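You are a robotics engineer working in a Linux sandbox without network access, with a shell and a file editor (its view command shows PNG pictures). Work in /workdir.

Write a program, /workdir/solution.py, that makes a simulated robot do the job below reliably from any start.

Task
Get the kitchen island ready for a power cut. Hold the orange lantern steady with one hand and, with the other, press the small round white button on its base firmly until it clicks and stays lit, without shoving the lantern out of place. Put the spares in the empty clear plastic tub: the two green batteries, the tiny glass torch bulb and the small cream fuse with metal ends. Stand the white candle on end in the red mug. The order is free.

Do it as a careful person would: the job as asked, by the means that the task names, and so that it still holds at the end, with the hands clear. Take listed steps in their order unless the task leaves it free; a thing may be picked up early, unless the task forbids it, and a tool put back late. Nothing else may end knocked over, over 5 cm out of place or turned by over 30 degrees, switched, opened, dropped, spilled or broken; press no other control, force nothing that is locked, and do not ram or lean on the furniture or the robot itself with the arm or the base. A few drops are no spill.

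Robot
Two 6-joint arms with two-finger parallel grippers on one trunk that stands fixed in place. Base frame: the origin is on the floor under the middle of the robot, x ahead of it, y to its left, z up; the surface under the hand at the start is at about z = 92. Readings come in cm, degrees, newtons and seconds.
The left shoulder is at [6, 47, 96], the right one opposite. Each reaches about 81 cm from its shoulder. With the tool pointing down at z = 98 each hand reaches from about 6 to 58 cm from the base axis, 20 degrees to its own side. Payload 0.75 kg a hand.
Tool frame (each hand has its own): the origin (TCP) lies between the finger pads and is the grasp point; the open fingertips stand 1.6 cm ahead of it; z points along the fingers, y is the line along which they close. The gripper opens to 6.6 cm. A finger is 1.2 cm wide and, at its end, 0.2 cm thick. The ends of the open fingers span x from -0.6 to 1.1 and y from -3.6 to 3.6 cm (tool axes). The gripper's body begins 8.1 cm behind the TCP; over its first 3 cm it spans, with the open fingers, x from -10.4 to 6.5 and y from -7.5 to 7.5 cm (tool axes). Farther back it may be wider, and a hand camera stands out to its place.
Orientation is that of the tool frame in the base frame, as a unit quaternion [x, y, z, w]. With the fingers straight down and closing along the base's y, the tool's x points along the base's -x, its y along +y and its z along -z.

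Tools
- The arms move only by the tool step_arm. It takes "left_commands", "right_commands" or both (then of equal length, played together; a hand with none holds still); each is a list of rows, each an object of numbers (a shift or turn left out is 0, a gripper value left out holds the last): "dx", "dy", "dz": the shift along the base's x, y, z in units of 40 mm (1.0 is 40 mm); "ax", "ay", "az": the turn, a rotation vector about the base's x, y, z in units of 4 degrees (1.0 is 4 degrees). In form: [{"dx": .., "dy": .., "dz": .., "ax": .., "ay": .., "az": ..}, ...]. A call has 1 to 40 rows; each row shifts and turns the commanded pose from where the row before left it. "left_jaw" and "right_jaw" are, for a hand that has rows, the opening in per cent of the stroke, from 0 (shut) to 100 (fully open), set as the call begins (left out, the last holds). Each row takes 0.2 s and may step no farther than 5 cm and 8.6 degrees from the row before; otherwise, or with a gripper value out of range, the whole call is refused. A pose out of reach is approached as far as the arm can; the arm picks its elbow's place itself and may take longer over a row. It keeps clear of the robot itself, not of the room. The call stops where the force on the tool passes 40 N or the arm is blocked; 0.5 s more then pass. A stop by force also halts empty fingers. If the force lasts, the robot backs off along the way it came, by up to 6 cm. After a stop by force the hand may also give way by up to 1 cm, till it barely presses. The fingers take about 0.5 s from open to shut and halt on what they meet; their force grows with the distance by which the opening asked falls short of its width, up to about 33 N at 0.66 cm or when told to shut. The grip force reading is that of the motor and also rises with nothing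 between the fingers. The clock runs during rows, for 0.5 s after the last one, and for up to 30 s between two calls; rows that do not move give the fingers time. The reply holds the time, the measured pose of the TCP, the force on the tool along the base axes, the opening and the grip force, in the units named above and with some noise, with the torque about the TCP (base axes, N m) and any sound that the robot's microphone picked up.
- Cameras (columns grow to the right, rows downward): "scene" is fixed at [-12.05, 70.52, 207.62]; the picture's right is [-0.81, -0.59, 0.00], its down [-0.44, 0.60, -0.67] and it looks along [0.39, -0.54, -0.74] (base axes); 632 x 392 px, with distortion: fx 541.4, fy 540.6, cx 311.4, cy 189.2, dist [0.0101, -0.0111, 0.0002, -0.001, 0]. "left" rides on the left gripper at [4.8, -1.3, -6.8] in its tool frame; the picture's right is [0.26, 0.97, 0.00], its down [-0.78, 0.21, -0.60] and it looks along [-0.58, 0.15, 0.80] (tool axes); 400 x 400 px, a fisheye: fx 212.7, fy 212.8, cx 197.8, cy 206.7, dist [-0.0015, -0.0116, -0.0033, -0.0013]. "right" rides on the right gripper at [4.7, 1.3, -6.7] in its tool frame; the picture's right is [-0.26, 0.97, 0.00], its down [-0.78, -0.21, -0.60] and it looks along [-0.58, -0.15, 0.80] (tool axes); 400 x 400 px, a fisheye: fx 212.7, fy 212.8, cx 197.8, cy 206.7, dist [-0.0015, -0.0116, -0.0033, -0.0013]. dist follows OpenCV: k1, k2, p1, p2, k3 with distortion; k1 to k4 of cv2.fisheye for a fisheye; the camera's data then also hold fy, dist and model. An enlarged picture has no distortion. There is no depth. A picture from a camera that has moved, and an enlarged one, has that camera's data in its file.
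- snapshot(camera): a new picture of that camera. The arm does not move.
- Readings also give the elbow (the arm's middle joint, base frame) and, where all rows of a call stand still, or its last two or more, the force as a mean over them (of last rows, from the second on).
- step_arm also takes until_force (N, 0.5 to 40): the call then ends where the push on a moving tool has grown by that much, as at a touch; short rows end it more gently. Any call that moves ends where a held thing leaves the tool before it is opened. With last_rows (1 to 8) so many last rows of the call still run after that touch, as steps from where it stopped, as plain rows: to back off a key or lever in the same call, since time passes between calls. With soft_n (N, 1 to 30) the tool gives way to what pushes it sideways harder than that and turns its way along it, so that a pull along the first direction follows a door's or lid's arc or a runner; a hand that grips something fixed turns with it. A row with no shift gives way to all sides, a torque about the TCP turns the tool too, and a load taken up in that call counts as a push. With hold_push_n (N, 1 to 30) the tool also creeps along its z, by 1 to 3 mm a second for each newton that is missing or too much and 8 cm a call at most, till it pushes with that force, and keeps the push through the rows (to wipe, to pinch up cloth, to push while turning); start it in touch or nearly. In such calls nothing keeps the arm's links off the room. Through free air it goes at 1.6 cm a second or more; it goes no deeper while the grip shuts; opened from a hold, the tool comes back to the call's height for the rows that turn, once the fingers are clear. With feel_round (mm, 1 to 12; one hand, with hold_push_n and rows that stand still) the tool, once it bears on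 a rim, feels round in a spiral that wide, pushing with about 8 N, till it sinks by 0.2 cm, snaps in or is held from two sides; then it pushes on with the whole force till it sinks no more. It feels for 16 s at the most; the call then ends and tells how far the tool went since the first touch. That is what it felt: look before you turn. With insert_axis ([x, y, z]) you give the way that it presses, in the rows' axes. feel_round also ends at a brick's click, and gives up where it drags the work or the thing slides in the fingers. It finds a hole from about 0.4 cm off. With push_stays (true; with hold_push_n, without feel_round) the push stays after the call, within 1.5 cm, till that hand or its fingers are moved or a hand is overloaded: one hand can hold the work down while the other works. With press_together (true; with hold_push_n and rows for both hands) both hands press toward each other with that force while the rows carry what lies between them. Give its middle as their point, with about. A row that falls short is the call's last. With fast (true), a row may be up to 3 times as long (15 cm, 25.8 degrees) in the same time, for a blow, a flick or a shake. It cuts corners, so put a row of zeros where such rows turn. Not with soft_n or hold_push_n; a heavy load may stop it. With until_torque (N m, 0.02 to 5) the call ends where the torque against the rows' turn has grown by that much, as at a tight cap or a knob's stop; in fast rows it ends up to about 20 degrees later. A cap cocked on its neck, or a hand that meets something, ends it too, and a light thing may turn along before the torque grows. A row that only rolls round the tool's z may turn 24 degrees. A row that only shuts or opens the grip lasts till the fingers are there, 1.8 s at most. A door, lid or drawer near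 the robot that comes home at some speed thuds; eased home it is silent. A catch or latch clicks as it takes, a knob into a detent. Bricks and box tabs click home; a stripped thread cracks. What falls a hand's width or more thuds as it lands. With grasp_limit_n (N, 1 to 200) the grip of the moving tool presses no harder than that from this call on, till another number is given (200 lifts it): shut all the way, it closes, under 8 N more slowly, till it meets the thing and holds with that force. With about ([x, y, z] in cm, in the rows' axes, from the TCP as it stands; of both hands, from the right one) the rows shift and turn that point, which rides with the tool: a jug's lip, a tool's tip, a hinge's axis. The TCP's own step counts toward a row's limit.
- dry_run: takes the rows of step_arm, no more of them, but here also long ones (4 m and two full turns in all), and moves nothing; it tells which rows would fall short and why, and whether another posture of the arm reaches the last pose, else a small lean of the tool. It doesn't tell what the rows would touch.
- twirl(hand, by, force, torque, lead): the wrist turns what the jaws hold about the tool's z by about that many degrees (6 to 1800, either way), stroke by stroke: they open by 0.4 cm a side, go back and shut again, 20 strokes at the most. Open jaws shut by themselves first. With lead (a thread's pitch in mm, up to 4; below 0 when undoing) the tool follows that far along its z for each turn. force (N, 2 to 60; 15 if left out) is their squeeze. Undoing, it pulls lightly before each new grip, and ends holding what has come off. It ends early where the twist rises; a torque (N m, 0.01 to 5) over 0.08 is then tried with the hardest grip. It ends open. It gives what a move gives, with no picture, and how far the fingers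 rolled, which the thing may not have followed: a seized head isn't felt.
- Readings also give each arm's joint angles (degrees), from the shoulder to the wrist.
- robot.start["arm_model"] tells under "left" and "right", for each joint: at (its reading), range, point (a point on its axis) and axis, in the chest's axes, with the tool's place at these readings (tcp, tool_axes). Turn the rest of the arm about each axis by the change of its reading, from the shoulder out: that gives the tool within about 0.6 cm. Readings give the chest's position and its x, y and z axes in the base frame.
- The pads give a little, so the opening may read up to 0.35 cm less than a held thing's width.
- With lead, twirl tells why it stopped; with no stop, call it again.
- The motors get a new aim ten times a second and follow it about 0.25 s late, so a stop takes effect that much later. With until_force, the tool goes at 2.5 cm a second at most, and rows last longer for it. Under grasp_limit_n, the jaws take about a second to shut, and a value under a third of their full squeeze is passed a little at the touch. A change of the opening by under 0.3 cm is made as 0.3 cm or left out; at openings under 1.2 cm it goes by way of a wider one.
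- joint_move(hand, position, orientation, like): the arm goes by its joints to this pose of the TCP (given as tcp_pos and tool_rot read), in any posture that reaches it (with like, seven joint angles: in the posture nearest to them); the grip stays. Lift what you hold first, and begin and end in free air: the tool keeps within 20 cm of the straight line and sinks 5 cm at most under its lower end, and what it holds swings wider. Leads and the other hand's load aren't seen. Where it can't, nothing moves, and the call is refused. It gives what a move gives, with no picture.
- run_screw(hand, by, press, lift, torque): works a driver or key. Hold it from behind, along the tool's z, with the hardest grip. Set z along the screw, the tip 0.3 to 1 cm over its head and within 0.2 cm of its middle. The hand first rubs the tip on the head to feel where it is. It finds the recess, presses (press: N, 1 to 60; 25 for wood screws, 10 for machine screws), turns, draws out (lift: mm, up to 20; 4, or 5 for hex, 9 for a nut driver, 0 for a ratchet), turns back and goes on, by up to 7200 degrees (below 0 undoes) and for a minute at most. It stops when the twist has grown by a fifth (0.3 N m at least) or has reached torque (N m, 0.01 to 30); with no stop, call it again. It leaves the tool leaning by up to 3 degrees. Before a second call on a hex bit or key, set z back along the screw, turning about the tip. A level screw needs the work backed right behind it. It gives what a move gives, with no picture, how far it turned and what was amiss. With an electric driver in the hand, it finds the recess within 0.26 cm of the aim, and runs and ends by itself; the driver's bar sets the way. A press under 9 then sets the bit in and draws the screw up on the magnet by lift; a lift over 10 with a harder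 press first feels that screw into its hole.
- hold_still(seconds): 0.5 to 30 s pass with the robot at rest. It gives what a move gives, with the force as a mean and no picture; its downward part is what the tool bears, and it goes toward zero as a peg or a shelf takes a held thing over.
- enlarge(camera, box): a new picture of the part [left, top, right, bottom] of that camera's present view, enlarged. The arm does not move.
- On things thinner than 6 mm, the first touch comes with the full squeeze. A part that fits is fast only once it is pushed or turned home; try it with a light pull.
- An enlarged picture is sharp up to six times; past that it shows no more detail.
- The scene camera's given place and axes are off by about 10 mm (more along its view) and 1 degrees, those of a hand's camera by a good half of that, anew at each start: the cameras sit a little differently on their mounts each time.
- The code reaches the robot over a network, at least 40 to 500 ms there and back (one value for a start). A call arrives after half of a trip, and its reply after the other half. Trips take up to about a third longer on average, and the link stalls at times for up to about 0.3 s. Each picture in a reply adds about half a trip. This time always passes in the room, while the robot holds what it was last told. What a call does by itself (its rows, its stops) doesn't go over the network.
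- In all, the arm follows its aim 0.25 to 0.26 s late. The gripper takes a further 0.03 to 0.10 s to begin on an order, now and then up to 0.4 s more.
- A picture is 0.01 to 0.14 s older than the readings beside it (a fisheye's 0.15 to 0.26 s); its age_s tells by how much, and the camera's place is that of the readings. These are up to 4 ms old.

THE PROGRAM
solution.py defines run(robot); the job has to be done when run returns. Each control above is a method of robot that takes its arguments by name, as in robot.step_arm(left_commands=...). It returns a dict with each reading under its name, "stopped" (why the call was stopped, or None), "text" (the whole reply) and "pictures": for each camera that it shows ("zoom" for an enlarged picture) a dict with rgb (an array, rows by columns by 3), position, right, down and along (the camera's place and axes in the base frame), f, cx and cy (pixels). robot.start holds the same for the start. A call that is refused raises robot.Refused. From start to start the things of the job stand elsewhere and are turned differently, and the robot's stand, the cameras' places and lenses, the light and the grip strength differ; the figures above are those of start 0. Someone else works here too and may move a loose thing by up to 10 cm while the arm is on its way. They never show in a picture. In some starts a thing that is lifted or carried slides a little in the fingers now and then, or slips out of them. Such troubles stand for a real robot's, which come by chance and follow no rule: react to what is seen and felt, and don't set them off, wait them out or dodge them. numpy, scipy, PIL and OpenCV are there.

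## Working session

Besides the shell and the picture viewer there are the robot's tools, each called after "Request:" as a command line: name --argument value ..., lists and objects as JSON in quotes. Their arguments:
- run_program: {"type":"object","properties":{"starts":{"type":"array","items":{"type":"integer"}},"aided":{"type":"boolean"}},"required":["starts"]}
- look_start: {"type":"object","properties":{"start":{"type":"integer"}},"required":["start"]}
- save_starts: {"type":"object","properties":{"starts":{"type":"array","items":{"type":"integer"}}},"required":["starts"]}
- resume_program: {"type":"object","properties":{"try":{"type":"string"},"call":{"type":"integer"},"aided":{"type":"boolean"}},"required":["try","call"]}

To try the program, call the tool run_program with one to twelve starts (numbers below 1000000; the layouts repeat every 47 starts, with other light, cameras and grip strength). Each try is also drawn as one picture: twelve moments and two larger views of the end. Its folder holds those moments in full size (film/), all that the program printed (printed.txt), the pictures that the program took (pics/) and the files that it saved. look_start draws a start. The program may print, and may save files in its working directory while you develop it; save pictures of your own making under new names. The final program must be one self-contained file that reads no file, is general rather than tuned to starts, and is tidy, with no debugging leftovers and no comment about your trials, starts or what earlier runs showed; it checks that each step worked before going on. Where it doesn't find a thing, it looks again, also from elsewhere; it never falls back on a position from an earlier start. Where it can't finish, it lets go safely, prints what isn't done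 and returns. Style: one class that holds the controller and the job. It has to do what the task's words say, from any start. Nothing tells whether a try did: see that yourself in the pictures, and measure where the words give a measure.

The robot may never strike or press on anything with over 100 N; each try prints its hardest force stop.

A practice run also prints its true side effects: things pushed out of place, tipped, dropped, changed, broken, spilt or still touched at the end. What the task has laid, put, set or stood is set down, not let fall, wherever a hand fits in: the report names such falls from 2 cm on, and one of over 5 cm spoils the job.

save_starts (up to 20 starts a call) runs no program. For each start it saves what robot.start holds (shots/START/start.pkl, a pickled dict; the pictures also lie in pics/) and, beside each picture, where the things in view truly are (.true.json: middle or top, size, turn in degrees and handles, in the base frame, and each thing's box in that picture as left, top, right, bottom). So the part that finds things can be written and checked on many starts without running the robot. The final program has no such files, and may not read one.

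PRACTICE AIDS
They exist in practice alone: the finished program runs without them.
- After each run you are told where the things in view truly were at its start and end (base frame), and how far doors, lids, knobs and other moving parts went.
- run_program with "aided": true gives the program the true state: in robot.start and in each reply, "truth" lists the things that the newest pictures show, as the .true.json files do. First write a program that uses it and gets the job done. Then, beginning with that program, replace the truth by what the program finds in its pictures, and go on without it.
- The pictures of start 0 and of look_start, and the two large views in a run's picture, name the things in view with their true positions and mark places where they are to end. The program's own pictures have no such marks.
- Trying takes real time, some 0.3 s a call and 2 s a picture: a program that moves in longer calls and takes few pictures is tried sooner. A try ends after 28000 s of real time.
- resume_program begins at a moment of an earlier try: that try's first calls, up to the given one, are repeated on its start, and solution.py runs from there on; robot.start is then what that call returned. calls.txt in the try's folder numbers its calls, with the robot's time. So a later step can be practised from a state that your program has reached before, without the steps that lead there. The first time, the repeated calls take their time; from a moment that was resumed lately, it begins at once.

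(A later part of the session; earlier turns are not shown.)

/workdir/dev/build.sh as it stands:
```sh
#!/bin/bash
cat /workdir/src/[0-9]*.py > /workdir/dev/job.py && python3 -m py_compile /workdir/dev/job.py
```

```bash
cd /workdir && bash dev/build.sh && wc -l dev/job.py && awk 'length>120' dev/job.py | wc -l && cat solution.py && python3 -m pyflakes dev/job.py 2>&1 | head; ls
```

```text
2064 dev/job.py
0
import sys,shutil; sys.path.insert(0,'/workdir/dev')
import trace_job, harness
def run(robot):
    shutil.copy('/workdir/dev/job.py','job.py')
    harness.main(robot, lambda r: trace_job.Traced(r).run())
python3.13: No module named pyflakes
dev
pics
runs
shots
solution.py
src
start0
```

```bash
cd /workdir && cat src/00_head.py src/10_geom.py src/20_views.py
```

```text
"""Gets the kitchen island ready for a power cut.

The scene camera's pictures are joined into a chart of the worktop's grain.
Each hand picture is matched to that chart, which tells where the hand truly
is. Things are found by fitting simple solids to their colours and edges, and
every move is planned against those solids.

Lengths are in cm, angles in degrees and forces in N, all in the base frame.
"""
from types import SimpleNamespace

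import cv2
import numpy as np
from scipy.optimize import least_squares
from scipy.spatial.transform import Rotation

TOP = 92.0                              # height of the worktop
UP = np.array([0.0, 0.0, 1.0])
DOWN = np.diag([-1.0, 1.0, -1.0])       # the tool, pointing straight down
CELL = 0.12                             # size of a cell of the chart
CHART_LOW = np.array([20.0, -80.0])
CHART_SHAPE = (600, 1320)
WORK_LOW, WORK_HIGH = np.array([28.0, -62.0]), np.array([74.0, 60.0])
FREE_DEPTH = 28.0                       # of the worktop's front strip, which holds only the job's things

STROKE = 6.6                            # full opening of a gripper
TIP = np.array([0.25, 0.0, 1.6])        # middle of the fingertips, tool frame
TIP_HALF_WIDTH = 0.5
JOINT_SPREAD = np.array([1.5, 1.0, 1.0, 4.0, 1.5, 2.0])    # likely errors of the joints' readings
STIFFNESS = np.array([6.0, 2.6, 7.0, 1.2, 0.9, 0.4])       # of the joints, N m a degree
JOINT_WEIGHTS = np.array([2.0, 1.5, 1.2, 0.5, 0.7, 0.3])   # how much each joint's turn sweeps
POSE_SPREAD = np.array([0.2, 0.2, 0.2, 0.5, 0.5, 0.5])     # likely errors of the pose once those are known

BAR = 26.2                              # height of the lantern's handle
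BUTTON = np.array([0.0, -6.6, 4.5])     # middle of the button's face, lantern frame
TUB_STRAIGHT, TUB_CORNER, TUB_HEIGHT = 3.7, 2.2, 7.0
TUB_FLOOR, MUG_FLOOR = 0.4, 0.6
RELIEF = 6.0                            # share of the lantern's weight that a hand takes up to move it


class Setback(Exception):
    """A step did not work and may be tried afresh."""


# ---------------------------------------------------------------- geometry

def unit(v):
    v = np.asarray(v, float)
    return v / (np.linalg.norm(v, axis=-1, keepdims=True) + 1e-12)


def length(v):
    return np.sqrt(np.einsum("...i,...i", v, v))


def turn(vector):
    """The rotation matrix of a rotation vector."""
    return Rotation.from_rotvec(vector, degrees=True).as_matrix()


def turn_between(start, end):
    """The rotation vector that takes one orientation to another."""
    return Rotation.from_matrix(end @ np.swapaxes(start, -1, -2)).as_rotvec(degrees=True)


def about(axis, angle):
    """Rotation matrices about the x (0), y (1) or z (2) axis."""
    angle = np.radians(angle)
    i, j = (axis + 1) % 3, (axis + 2) % 3
    matrix = np.zeros(np.shape(angle) + (3, 3))
    matrix[..., axis, axis] = 1
    matrix[..., i, i] = matrix[..., j, j] = np.cos(angle)
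    matrix[..., j, i] = np.sin(angle)
    matrix[..., i, j] = -np.sin(angle)
    return matrix


def heading(angle):
    return about(2, angle)[..., 0]


def bearing(v):
    return np.degrees(np.arctan2(v[..., 1], v[..., 0]))


def wrap(angle):
    return (angle + 180) % 360 - 180


def frame(z, y):
    """Tool orientations that point along z and close as nearly as may be along y."""
    z = unit(z)
    x = unit(np.cross(y, z))
    return np.stack(np.broadcast_arrays(x, np.cross(z, x), z), axis=-1)


def at_height(point, height):
    return np.array([point[0], point[1], TOP + height])


def among(options, index):
    """Some or one of a set of options, whose properties are arrays."""
    return SimpleNamespace(**{name: values[index] for name, values in vars(options).items()})


def cheapest(plans):
    """The cheapest of some plans, or None if none is possible."""
    return min((plan for plan in plans if plan and np.isfinite(plan.cost)), key=lambda plan: plan.cost, default=None)


def ring(centre, axis, radius, count=24):
    a = unit(np.cross(axis, UP if abs(unit(axis)[2]) < 0.9 else [1.0, 0, 0]))
    b = np.cross(unit(axis), a)
    angle = np.linspace(0, 2 * np.pi, count, endpoint=False)[:, None]
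    return centre + radius * (a * np.cos(angle) + b * np.sin(angle))


# -------------------------------------------------------------- kinematics

def make_arm(name, start):
    """An arm's dimensions and state. Mirrored joints are given a common sense."""
    model = start["arm_model"][name]
    joints = [i for i, (low, high) in enumerate(model["range"]) if high > low]
    points, axes = np.array(model["point"])[joints], np.array(model["axis"])[joints]
    shoulder, elbow, wrist, tcp = points[1], points[2], points[4], np.array(model["tcp"])
    sense = np.ones(6)
    sense[[0, 3, 5]] = np.sign([axes[0] @ UP, axes[3] @ (wrist - elbow), axes[5] @ (tcp - wrist)])
    q = np.array(model["at"])[joints] * sense
    lean = np.degrees(np.arctan2((elbow - shoulder) @ heading(q[0]), (elbow - shoulder)[2]))
    limits = np.sort(np.array(model["range"])[joints] * sense[:, None], axis=1)
    return SimpleNamespace(
        name=name, joints=joints, sense=sense, low=limits[:, 0], high=limits[:, 1],
        shoulder=shoulder + start["chest position"], crook=lean - q[1],
        links=length([elbow - shoulder, wrist - elbow, tcp - wrist]),
        way=np.ones(6), friction=np.full(6, 0.8), aim=None, burden=np.zeros(3),
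        offsets=np.zeros(6), slip=np.zeros(6), fixes=[], lens=None, lens_axes=None, lens_error=np.zeros(3),
        opening=STROKE, held=None, way_out=None)


def chain(arm, q):
    """Elbow, wrist and TCP positions, and the forearm's and the tool's orientations."""
    q = np.asarray(q, float)
    swing = about(2, q[..., 0])
    elbow = arm.shoulder + arm.links[0] * (swing @ about(1, q[..., 1] + arm.crook))[..., 2]
    forearm = swing @ about(1, q[..., 1] + q[..., 2]) @ about(2, q[..., 3])
    wrist = elbow + arm.links[1] * forearm[..., 2]
    tool = forearm @ about(1, q[..., 4]) @ about(2, q[..., 5])
    return elbow, wrist, wrist + arm.links[2] * tool[..., 2], forearm, tool


def forward(arm, q):
    _, _, tcp, _, tool = chain(arm, q)
    return tcp, tool


def inverse(arm, tcp, tool, branch):
    """Joint angles for tool poses; branch is the sign of the wrist's bend."""
    upper, lower, hand = arm.links
    reach = tcp - hand * tool[..., 2] - arm.shoulder
    span = length(reach)
    bend = np.arccos(np.clip((span ** 2 - upper ** 2 - lower ** 2) / (2 * upper * lower), -1, 1))
    lean = np.arccos(reach[..., 2] / span) - np.arctan2(lower * np.sin(bend), upper + lower * np.cos(bend))
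    swing, lean, bend = bearing(reach), np.degrees(lean), np.degrees(bend)
    rest = np.swapaxes(about(2, swing) @ about(1, lean + bend), -1, -2) @ tool
    roll = np.arctan2(branch * rest[..., 1, 2], branch * rest[..., 0, 2])
    pitch = branch * np.arccos(np.clip(rest[..., 2, 2], -1, 1))
    spin = np.arctan2(branch * rest[..., 2, 1], -branch * rest[..., 2, 0])
    return np.stack([swing, lean - arm.crook, bend + arm.crook, *np.degrees([roll, pitch, spin])], axis=-1)


def comfort(arm, q):
    """Degrees to the nearest joint limit or singular posture; negative if there is none to spare."""
    motor = q - arm.offsets
    limits = np.minimum(motor - arm.low - 4, arm.high - 4 - motor).min(axis=-1)
    elbow = np.minimum(q[..., 2] - arm.crook - 27, 150 - q[..., 2])
    return np.minimum(limits, np.minimum(elbow, np.abs(q[..., 4]) - 11))


def effort(start, end):
    """A small cost for going from one posture to another, most for bending the wrist the other way."""
    return np.abs(end - start) @ [1, 1, 1, 1, 1, 0.6] / 100 + (start[..., 4] * end[..., 4] < 0)


def joint_torques(arm, q, force):
    """The torques (N m) with which the fingertips exert a force."""
    elbow, wrist, tcp, forearm, tool = chain(arm, q)
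    across = about(2, q[0])[:, 1]
    axes = np.array([UP, across, across, forearm[:, 2], forearm[:, 1], tool[:, 2]])
    levers = tcp + tool @ TIP - np.array([arm.shoulder, arm.shoulder, elbow, wrist, wrist, wrist])
    return np.cross(axes, levers) @ force / 100


def trail(arm, q, way):
    """How far the aim has to lead each joint that moves forward (way 1) or backward (-1)."""
    reach = length((chain(arm, q)[1] - arm.shoulder)[:2])
    sag = np.array([0, 0.3 + 0.018 * reach, 0.3, 0, 0.1, 0])
    return way * arm.friction * [0.2, 0.14 + 0.018 * reach, 0.45, 0.3, 0.3, 0.3] - sag


# -------------------------------------------------------------- collisions

def hand_spheres(arm, opening):
    """Spheres (x, y, z, radius) in the tool frame that cover the hand."""
    side = 1 if arm.shoulder[1] < 0 else -1
    spheres = [(0, 0, -20, 4.0), (0, 0, -15.5, 3.8), (-1, 0, -11.5, 3.3), (-5, 0, -11.3, 2.2),
               (-8.2, 0, -11, 3.2), (5.2, 1.45 * side, -7.6, 1.4), (3.3, 1.45 * side, -8.1, 0.8)]
    spheres += [(x, y, -8.5, 1.45) for x in (-1.2, 1.2) for y in np.linspace(-6.4, 6.4, 7)]
    for back, radius in ((0.15, 0.15), (0.7, 0.26), (1.4, 0.4), (2.3, 0.58), (3.5, 0.82), (5.0, 1.12), (7.0, 1.3)):
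        spread = min(TIP_HALF_WIDTH + 0.35 * back, 2.8) - radius
        middle = TIP[0] * max(0.0, 1 - back / 7)
        spheres += [(middle + x, sign * (opening / 2 + radius), TIP[2] - back, radius)
                    for x in (-spread, 0, spread) for sign in (-1, 1)]
    return np.array(spheres, float)


def arm_spheres(arm, q, opening, load=None):
    """Centres and radii of the spheres that cover an arm, its hand and the load, given as spheres in the tool frame."""
    elbow, wrist, tcp, _, tool = chain(arm, q)
    local = hand_spheres(arm, opening)
    if load is not None:
        local = np.vstack([local, load])
    hand = tcp[..., None, :] + local[:, :3] @ np.swapaxes(tool, -1, -2)
    links = [arm.shoulder + (elbow - arm.shoulder) * t for t in (0.6, 0.8, 1.0)]
    links += [elbow + (wrist - elbow) * t for t in (0.17, 0.33, 0.5, 0.67, 0.83)]
    centres = np.concatenate([np.stack(links, axis=-2), hand], axis=-2)
    return centres, np.r_[np.full(len(links), 3.8), local[:, 3]]


def box_distance(a, b):
    """Signed distance from a rectangle, given how far a point lies beyond each pair of sides."""
    return np.hypot(np.maximum(a, 0), np.maximum(b, 0)) + np.minimum(np.maximum(a, b), 0)


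def cylinder(start, end, radius):
    """A cylinder with flat ends, as a distance function."""
    axis, middle, half = unit(end - start), (start + end) / 2, length(end - start) / 2

    def distance(p):
        along = (p - middle) @ axis
        return box_distance(length(p - middle - along[..., None] * axis) - radius, np.abs(along) - half)
    return distance


def rod(start, end, radius):
    """A rod with round ends, as a distance function."""
    def distance(p):
        along = np.clip(np.sum((p - start) * (end - start), axis=-1) / (length(end - start) ** 2 + 1e-9), 0, 1)
        return length(p - start - along[..., None] * (end - start)) - radius
    return distance


MAST = rod(np.array([-3.0, 0, TOP]), np.array([-3.0, 0, 200]), 9.0)


def worktop(p):
    return p[..., 2] - TOP


def eased(solid, point, radius=3.0):
    """A solid that gives way round a point where the fingertips are meant to come close."""
    return lambda p: solid(p) + radius / 2 * np.exp(-(length(p - point) / radius) ** 4)


def clearance(centres, radii, solids):
    """The least gap between sets of spheres and any of the solids."""
    gap = np.full(centres.shape[:-2], 8.0)
    for solid in solids:
        if centres.size and solid(centres[..., ::9, :]).min() < 22:
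            gap = np.minimum(gap, (solid(centres) - radii).min(axis=-1))
    return gap


def arm_solids(arm, q):
    """An arm at rest, as solids for the other one to avoid."""
    elbow, wrist, tcp, _, tool = chain(arm, q)
    half = arm.opening / 2 + 1
    rods = [((0, 0, -20), (0, 0, -11.5), 4.0), ((-3, 0, -11), (-8.2, 0, -11), 3.2),
            ((0, -6, -8.5), (0, 6, -8.5), 2.7), ((0, 0, -8), (5.2, 0, -7.6), 2.9),
            ((0, -half, -4.5), (0, half, -4.5), 3.0), ((0, -half, 0.3), (0, half, 0.3), 1.4)]
    return ([rod(arm.shoulder, elbow, 4.5), rod(elbow, wrist, 4.0)]
            + [rod(tcp + tool @ start, tcp + tool @ end, radius) for start, end, radius in rods])


def own_gap(arm, q, centres, radii):
    """The gap between a hand, with its load, and the links of its own arm."""
    elbow, wrist = (point[..., None, :] for point in chain(arm, q)[:2])
    links = [rod(elbow, wrist, 2.8), rod(arm.shoulder, elbow, 4.0), rod(arm.shoulder - 12 * UP, arm.shoulder, 9.0)]
    return clearance(centres[..., 11:, :], radii[11:], links)


# ------------------------------------------------------- cameras and chart

def make_view(picture):
    """A picture with its camera; seen marks the pixels that show the room."""
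    rgb = picture["rgb"]
    return SimpleNamespace(
        rgb=rgb, seen=np.ones(rgb.shape[:2], np.uint8), cues={}, white=None,
        position=np.array(picture["position"], float),
        axes=Rotation.from_matrix(np.stack([picture[a] for a in ("right", "down", "along")], 1)).as_matrix(),
        focal=np.array([picture["f"], picture.get("fy", picture["f"])]),
        centre=np.array([picture["cx"], picture["cy"]]),
        model=picture.get("model"), dist=picture.get("dist"))


def moved(view, change):
    """The view with its camera shifted and turned."""
    return SimpleNamespace(**{**vars(view), "position": view.position + change[:3],
                              "axes": turn(change[3:]) @ view.axes})


def project(view, points):
    """The pixels at which a view shows some points."""
    x, y, z = np.moveaxis((points - view.position) @ view.axes, -1, 0)
    k = view.dist
    if view.model == "fisheye":
        off = np.hypot(x, y) + 1e-9
        angle = np.minimum(np.arctan2(off, z), 1.5)
        a2 = angle ** 2
        scale = angle * (1 + a2 * (k[0] + a2 * (k[1] + a2 * (k[2] + a2 * k[3])))) / off
        x, y = x * scale, y * scale
    else:
        x, y = x / np.maximum(z, 0.1), y / np.maximum(z, 0.1)
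        if view.model == "radial":
            r2 = np.minimum(x * x + y * y, 2)
            scale = 1 + r2 * (k[0] + r2 * (k[1] + r2 * k[4]))
            x, y = (x * scale + 2 * k[2] * x * y + k[3] * (r2 + 2 * x * x),
                    y * scale + k[2] * (r2 + 2 * y * y) + 2 * k[3] * x * y)
    return view.centre + view.focal * np.stack([x, y], axis=-1)


def sample(image, pixels):
    """An image's values at some pixels; zero outside it."""
    count = pixels.size // 2
    grid = np.resize(np.clip(pixels, -9, 9999).astype(np.float32), (count // 256 + 1, 256, 2))
    values = cv2.remap(image.astype(np.float32, copy=False), grid, None, cv2.INTER_LINEAR)
    return values.reshape((-1,) + image.shape[2:])[:count].reshape(pixels.shape[:-1] + image.shape[2:])


def blur(image, sigma):
    return cv2.GaussianBlur(image.astype(np.float32, copy=False), (0, 0), sigma)


def masked_blur(image, mask, sigma):
    return blur(image * mask, sigma) / (blur(mask, sigma) + 1e-3)


def grow(mask, radius):
    """A mask widened by some pixels, or narrowed if the radius is negative."""
    kernel = cv2.getStructuringElement(cv2.MORPH_ELLIPSE, (2 * abs(radius) + 1,) * 2)
    return (cv2.dilate if radius > 0 else cv2.erode)(mask.astype(np.uint8), kernel)


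def paint(canvas, pixels, value):
    """Fills the convex outline of some pixels."""
    hull = cv2.convexHull(np.round(np.clip(pixels, -3000, 3000) * 16).astype(np.int32))
    cv2.fillConvexPoly(canvas, hull, value, cv2.LINE_8, 4)


def finger_outline(side, opening):
    """Points along the edges of one finger, in the tool frame."""
    back = np.linspace(0, 7.5, 16)
    spread = np.minimum(TIP_HALF_WIDTH + 0.36 * back, 2.9)
    middle = TIP[0] * (1 - back / 7.5)
    faces = (0.05 * back, np.minimum(0.15 + 0.43 * back, 2.7))
    return np.vstack([np.stack([middle + edge * spread, side * (opening / 2 + face), TIP[2] - back], 1)
                      for edge in (-1, 1) for face in faces])


def plane_grid(low, shape, height=0.0, cell=CELL):
    x, y = np.meshgrid(*(low[i] + cell * np.arange(shape[i]) for i in (0, 1)), indexing="ij")
    return np.stack([x, y, np.full_like(x, TOP + height)], axis=-1)


def footprint(view, slope=2.2):
    """The window of the chart that a view shows well, its points, pixels and valid cells."""
    coarse = plane_grid(CHART_LOW, np.array(CHART_SHAPE) // 12, cell=12 * CELL)

    def shown(points):
        pixels, ray = project(view, points), points - view.position
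        return pixels, (sample(view.seen, pixels) > 0.99) & (length(ray[..., :2]) < -slope * ray[..., 2])

    cells = 12 * np.argwhere(shown(coarse)[1])
    if len(cells) < 8:
        return None
    low, high = np.maximum(cells.min(0) - 12, 0), np.minimum(cells.max(0) + 12, CHART_SHAPE)
    points = plane_grid(CHART_LOW + CELL * low, high - low)
    return (slice(low[0], high[0]), slice(low[1], high[1])), points, *shown(points)


def worktop_colour(view):
    """The colour of the worktop in a view: the commonest bright, greyish one on its plane."""
    points = plane_grid(WORK_LOW, (WORK_HIGH - WORK_LOW).astype(int) * 2, cell=0.5)
    pixels = project(view, points)
    colours = sample(view.rgb, pixels)[sample(view.seen, pixels) > 0.99]
    if len(colours) < 200:
        colours = view.rgb[view.seen > 0].astype(float)
    level = colours.mean(1)
    grey = np.ptp(colours, axis=1) < 0.33 * level + 1
    if grey.sum() < 50:
        return np.full(3, 170.0)
    return np.median(colours[grey & (level > 0.72 * np.percentile(level[grey], 85))], axis=0)


def tones(view):
    """Per pixel and relative to the worktop: log brightness, log red/green and log green/blue."""
    if "tones" not in view.cues:
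        logs = np.log((view.rgb + np.float32(6)) / (view.white + 6).astype(np.float32))
        view.cues["tones"] = np.stack([np.log(np.exp(logs).mean(2)), logs[..., 0] - logs[..., 1],
                                       logs[..., 1] - logs[..., 2]], axis=-1)
    return view.cues["tones"]


def grain(view):
    """The worktop's grain as seen from above: window, points, pixels, pattern and valid cells."""
    found = footprint(view)
    if found is None:
        return None
    window, points, pixels, valid = found
    tone = sample(tones(view), pixels)
    soft = blur(tone, 1.5)
    valid = grow(valid & (soft[..., 0] > -0.85) & (length(soft[..., 1:]) < 0.17), -2).astype(np.float32)
    detail = masked_blur(tone[..., 0], valid, 1.2) - masked_blur(tone[..., 0], valid, 5)
    strength = np.sqrt(masked_blur(detail ** 2, valid, 12) + 5e-5)
    return window, points, pixels, np.clip(detail / strength, -2, 2) * valid, valid


def match_grain(chart, view, search, half):
    """Finds patches of a view in the chart. Gives where they seem to lie, where they do, and their number."""
    found = grain(view)
    if found is None:
        return np.zeros((0, 3)), np.zeros((0, 3)), 0
    window, points, _, pattern, valid = found
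    padded = cv2.copyMakeBorder(chart, *[search + half] * 4, cv2.BORDER_CONSTANT, value=0)
    usable = cv2.blur(valid * (chart[window] != 0), (2 * half,) * 2, borderType=cv2.BORDER_CONSTANT) > 0.65
    usable[:half], usable[-half:], usable[:, :half], usable[:, -half:] = False, False, False, False
    stride = int(np.clip(np.sqrt(usable.sum() / 220), half // 2, 40))
    tried = stride * np.argwhere(usable[::stride, ::stride])
    seems, lies = [], []
    for i, j in tried:
        patch = pattern[i - half:i + half, j - half:j + half]
        row, col, size = i + window[0].start, j + window[1].start, 2 * (search + half)
        fit = cv2.matchTemplate(padded[row:row + size, col:col + size], patch, cv2.TM_CCORR)
        a, b = np.unravel_index(fit.argmax(), fit.shape)
        if 0 < min(a, b) and max(a, b) < 2 * search and fit[a, b] > 0.3 * np.sum(patch ** 2):
            fine = [(low - high) / (2 * (low - 2 * peak + high) - 1e-9)
                    for low, peak, high in (fit[a - 1:a + 2, b], fit[a, b - 1:b + 2])]
            seems.append(points[i, j])
            lies.append(points[i, j] + CELL * np.array([a - search + fine[0], b - search + fine[1], 0]))
    return np.array(seems), np.array(lies), len(tried)


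def register(chart, view, doubt):
    """Corrects a hand camera's pose by the chart, or gives None if the match is poor.

    doubt is how many times the usual error the pose may be off.
    """
    change, spread = np.zeros(6), doubt * np.array([0.5, 0.5, 0.5, 1.0, 1.0, 1.0])
    for search, half, tolerance in ((int(20 * doubt), 18, 0.2 + 0.1 * doubt), (9, 13, 0.2), (4, 13, 0.15)):
        guess = moved(view, change)
        seems, lies, tried = match_grain(chart, guess, search, half)
        if len(seems) < 10:
            return None
        agree = cv2.findHomography(seems[:, :2], lies[:, :2], cv2.RANSAC, tolerance, maxIters=6000)[1].ravel() > 0
        if agree.sum() < 10:
            return None
        points, pixels = lies[agree], project(guess, seems[agree])
        change = least_squares(lambda c: np.r_[(project(moved(view, c), points) - pixels).ravel() / 1.5, c / spread],
                               change, loss="soft_l1", f_scale=0.5).x
    fixed = moved(view, change)
    misfit = np.median(length(project(fixed, points) - pixels))
    if len(points) < max(14, 0.45 * tried) or misfit > 1.5 or np.abs(change / spread).max() > 5:
        return None
    fixed.points, fixed.pixels = points, pixels
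    return fixed


def finger_corners(opening):
    """The corners of both fingertips that face the hand camera, in the tool frame."""
    return np.array([TIP + [TIP_HALF_WIDTH, side * (opening / 2 + 0.1), 0] for side in (-1, 1)])


def camera_offset(views, opening):
    """How far a hand camera sits from its given place, judged by where it sees the open fingertips.

    The views are given in the tool frame. Only the fingers are dark in all of them.
    """
    level = np.max([tones(view)[..., 0] for view in views], axis=0)
    level = cv2.resize(np.exp(np.minimum(level, 0)), None, fx=4, fy=4, interpolation=cv2.INTER_CUBIC)
    view, corners, found = views[0], finger_corners(opening), []
    blobs = cv2.connectedComponents(grow(grow(level < 0.55, -3), 3))[1]
    for side, corner in zip((-1, 1), corners):
        expected = project(view, corner)
        edges = unit(project(view, corner + np.array([[-1, 0, 0], [0.36, 0.43 * side, -1]])) - expected)
        rows, cols = np.nonzero(blobs)
        pixels = (np.stack([cols, rows], 1) - 1.5) / 4
        labels = blobs[rows, cols]
        body = length(pixels - project(view, corner + [0, 0.9 * side, -2.5])) < 45
        if not body.any():
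            return None
        pixels = pixels[(labels == np.bincount(labels[body]).argmax()) & (length(pixels - expected) < 60)]
        if not len(pixels):
            return None
        ahead = pixels @ -unit(edges.sum(0))
        found.append(pixels[ahead > ahead.max() - 0.3].mean(0))
    fit = least_squares(lambda shift: (project(view, corners - shift) - found).ravel(), np.zeros(3))
    return fit.x if np.abs(fit.fun).max() < 3.5 and length(fit.x) < 4 else None


def front_edge(view):
    """The x of the worktop's edge that faces the robot, beyond which the darker floor shows."""
    points = plane_grid([CHART_LOW[0], -50], (170, 400), cell=0.25)
    pixels = project(view, points)
    levels, seen = np.exp(sample(tones(view), pixels)[..., 0]), sample(view.seen, pixels) > 0.99
    profile = [np.percentile(row[shown], 65) if shown.sum() > 20 else 0 for row, shown in zip(levels, seen)]
    return points[np.argmin(np.cumsum(np.minimum(profile, 1) - 0.76)), 0, 0]


def spaced(low, high, size):
    """Where to begin pieces of a size so that they cover a range and overlap a little."""
    count = max(1, int(np.ceil((high - low - 0.06 * size) / (0.94 * size))))
    return np.linspace(low, high - size, count) if count > 1 else [(low + high - size) / 2]


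def mosaic(tiles, whole):
    """Joins enlargements of one camera, evening out their exposure by its whole picture."""
    focal = tiles[0].focal
    corners = np.array([(corner - tile.centre) / tile.focal * focal for tile in tiles
                        for corner in (np.zeros(2), np.array(tile.rgb.shape[1::-1]))])
    centre, size = -corners.min(0), tuple(np.ptp(corners, axis=0).astype(int).tolist())
    total, weight = np.zeros(size[::-1] + (3,), np.float32), np.zeros(size[::-1], np.float32)
    for tile in tiles:
        rows, cols = tile.rgb.shape[:2]
        pixels = np.stack(np.meshgrid(np.arange(8, cols, 8), np.arange(8, rows, 8)), axis=-1).astype(float)
        rays = np.dstack([(pixels - tile.centre) / tile.focal, np.ones(pixels.shape[:2])]) @ tile.axes.T
        own, wanted = sample(blur(tile.rgb, 2), pixels), sample(whole.rgb, project(whole, tile.position + 100 * rays))
        usable = (own.min(2) > 40) & (own.max(2) < 245) & (wanted.min(2) > 40)
        gain = np.median(wanted[usable] / own[usable], axis=0) if usable.sum() > 20 else np.ones(3)
        scale = focal / tile.focal
        warp = np.c_[np.diag(scale), centre - scale * tile.centre]
        inside = np.minimum.outer(np.minimum(np.arange(rows), np.arange(rows)[::-1]),
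                                  np.minimum(np.arange(cols), np.arange(cols)[::-1]))
        share = cv2.warpAffine(np.clip(inside - 2, 0, 20).astype(np.float32), warp, size)
        evened = (tile.rgb * gain).astype(np.float32)
        total += share[..., None] * cv2.warpAffine(evened, warp, size, flags=cv2.INTER_CUBIC)
        weight += share
    return SimpleNamespace(**{**vars(tiles[0]), "centre": centre, "seen": (weight > 0).astype(np.uint8),
                              "rgb": np.clip(total / np.maximum(weight, 1e-6)[..., None], 0, None)})
```

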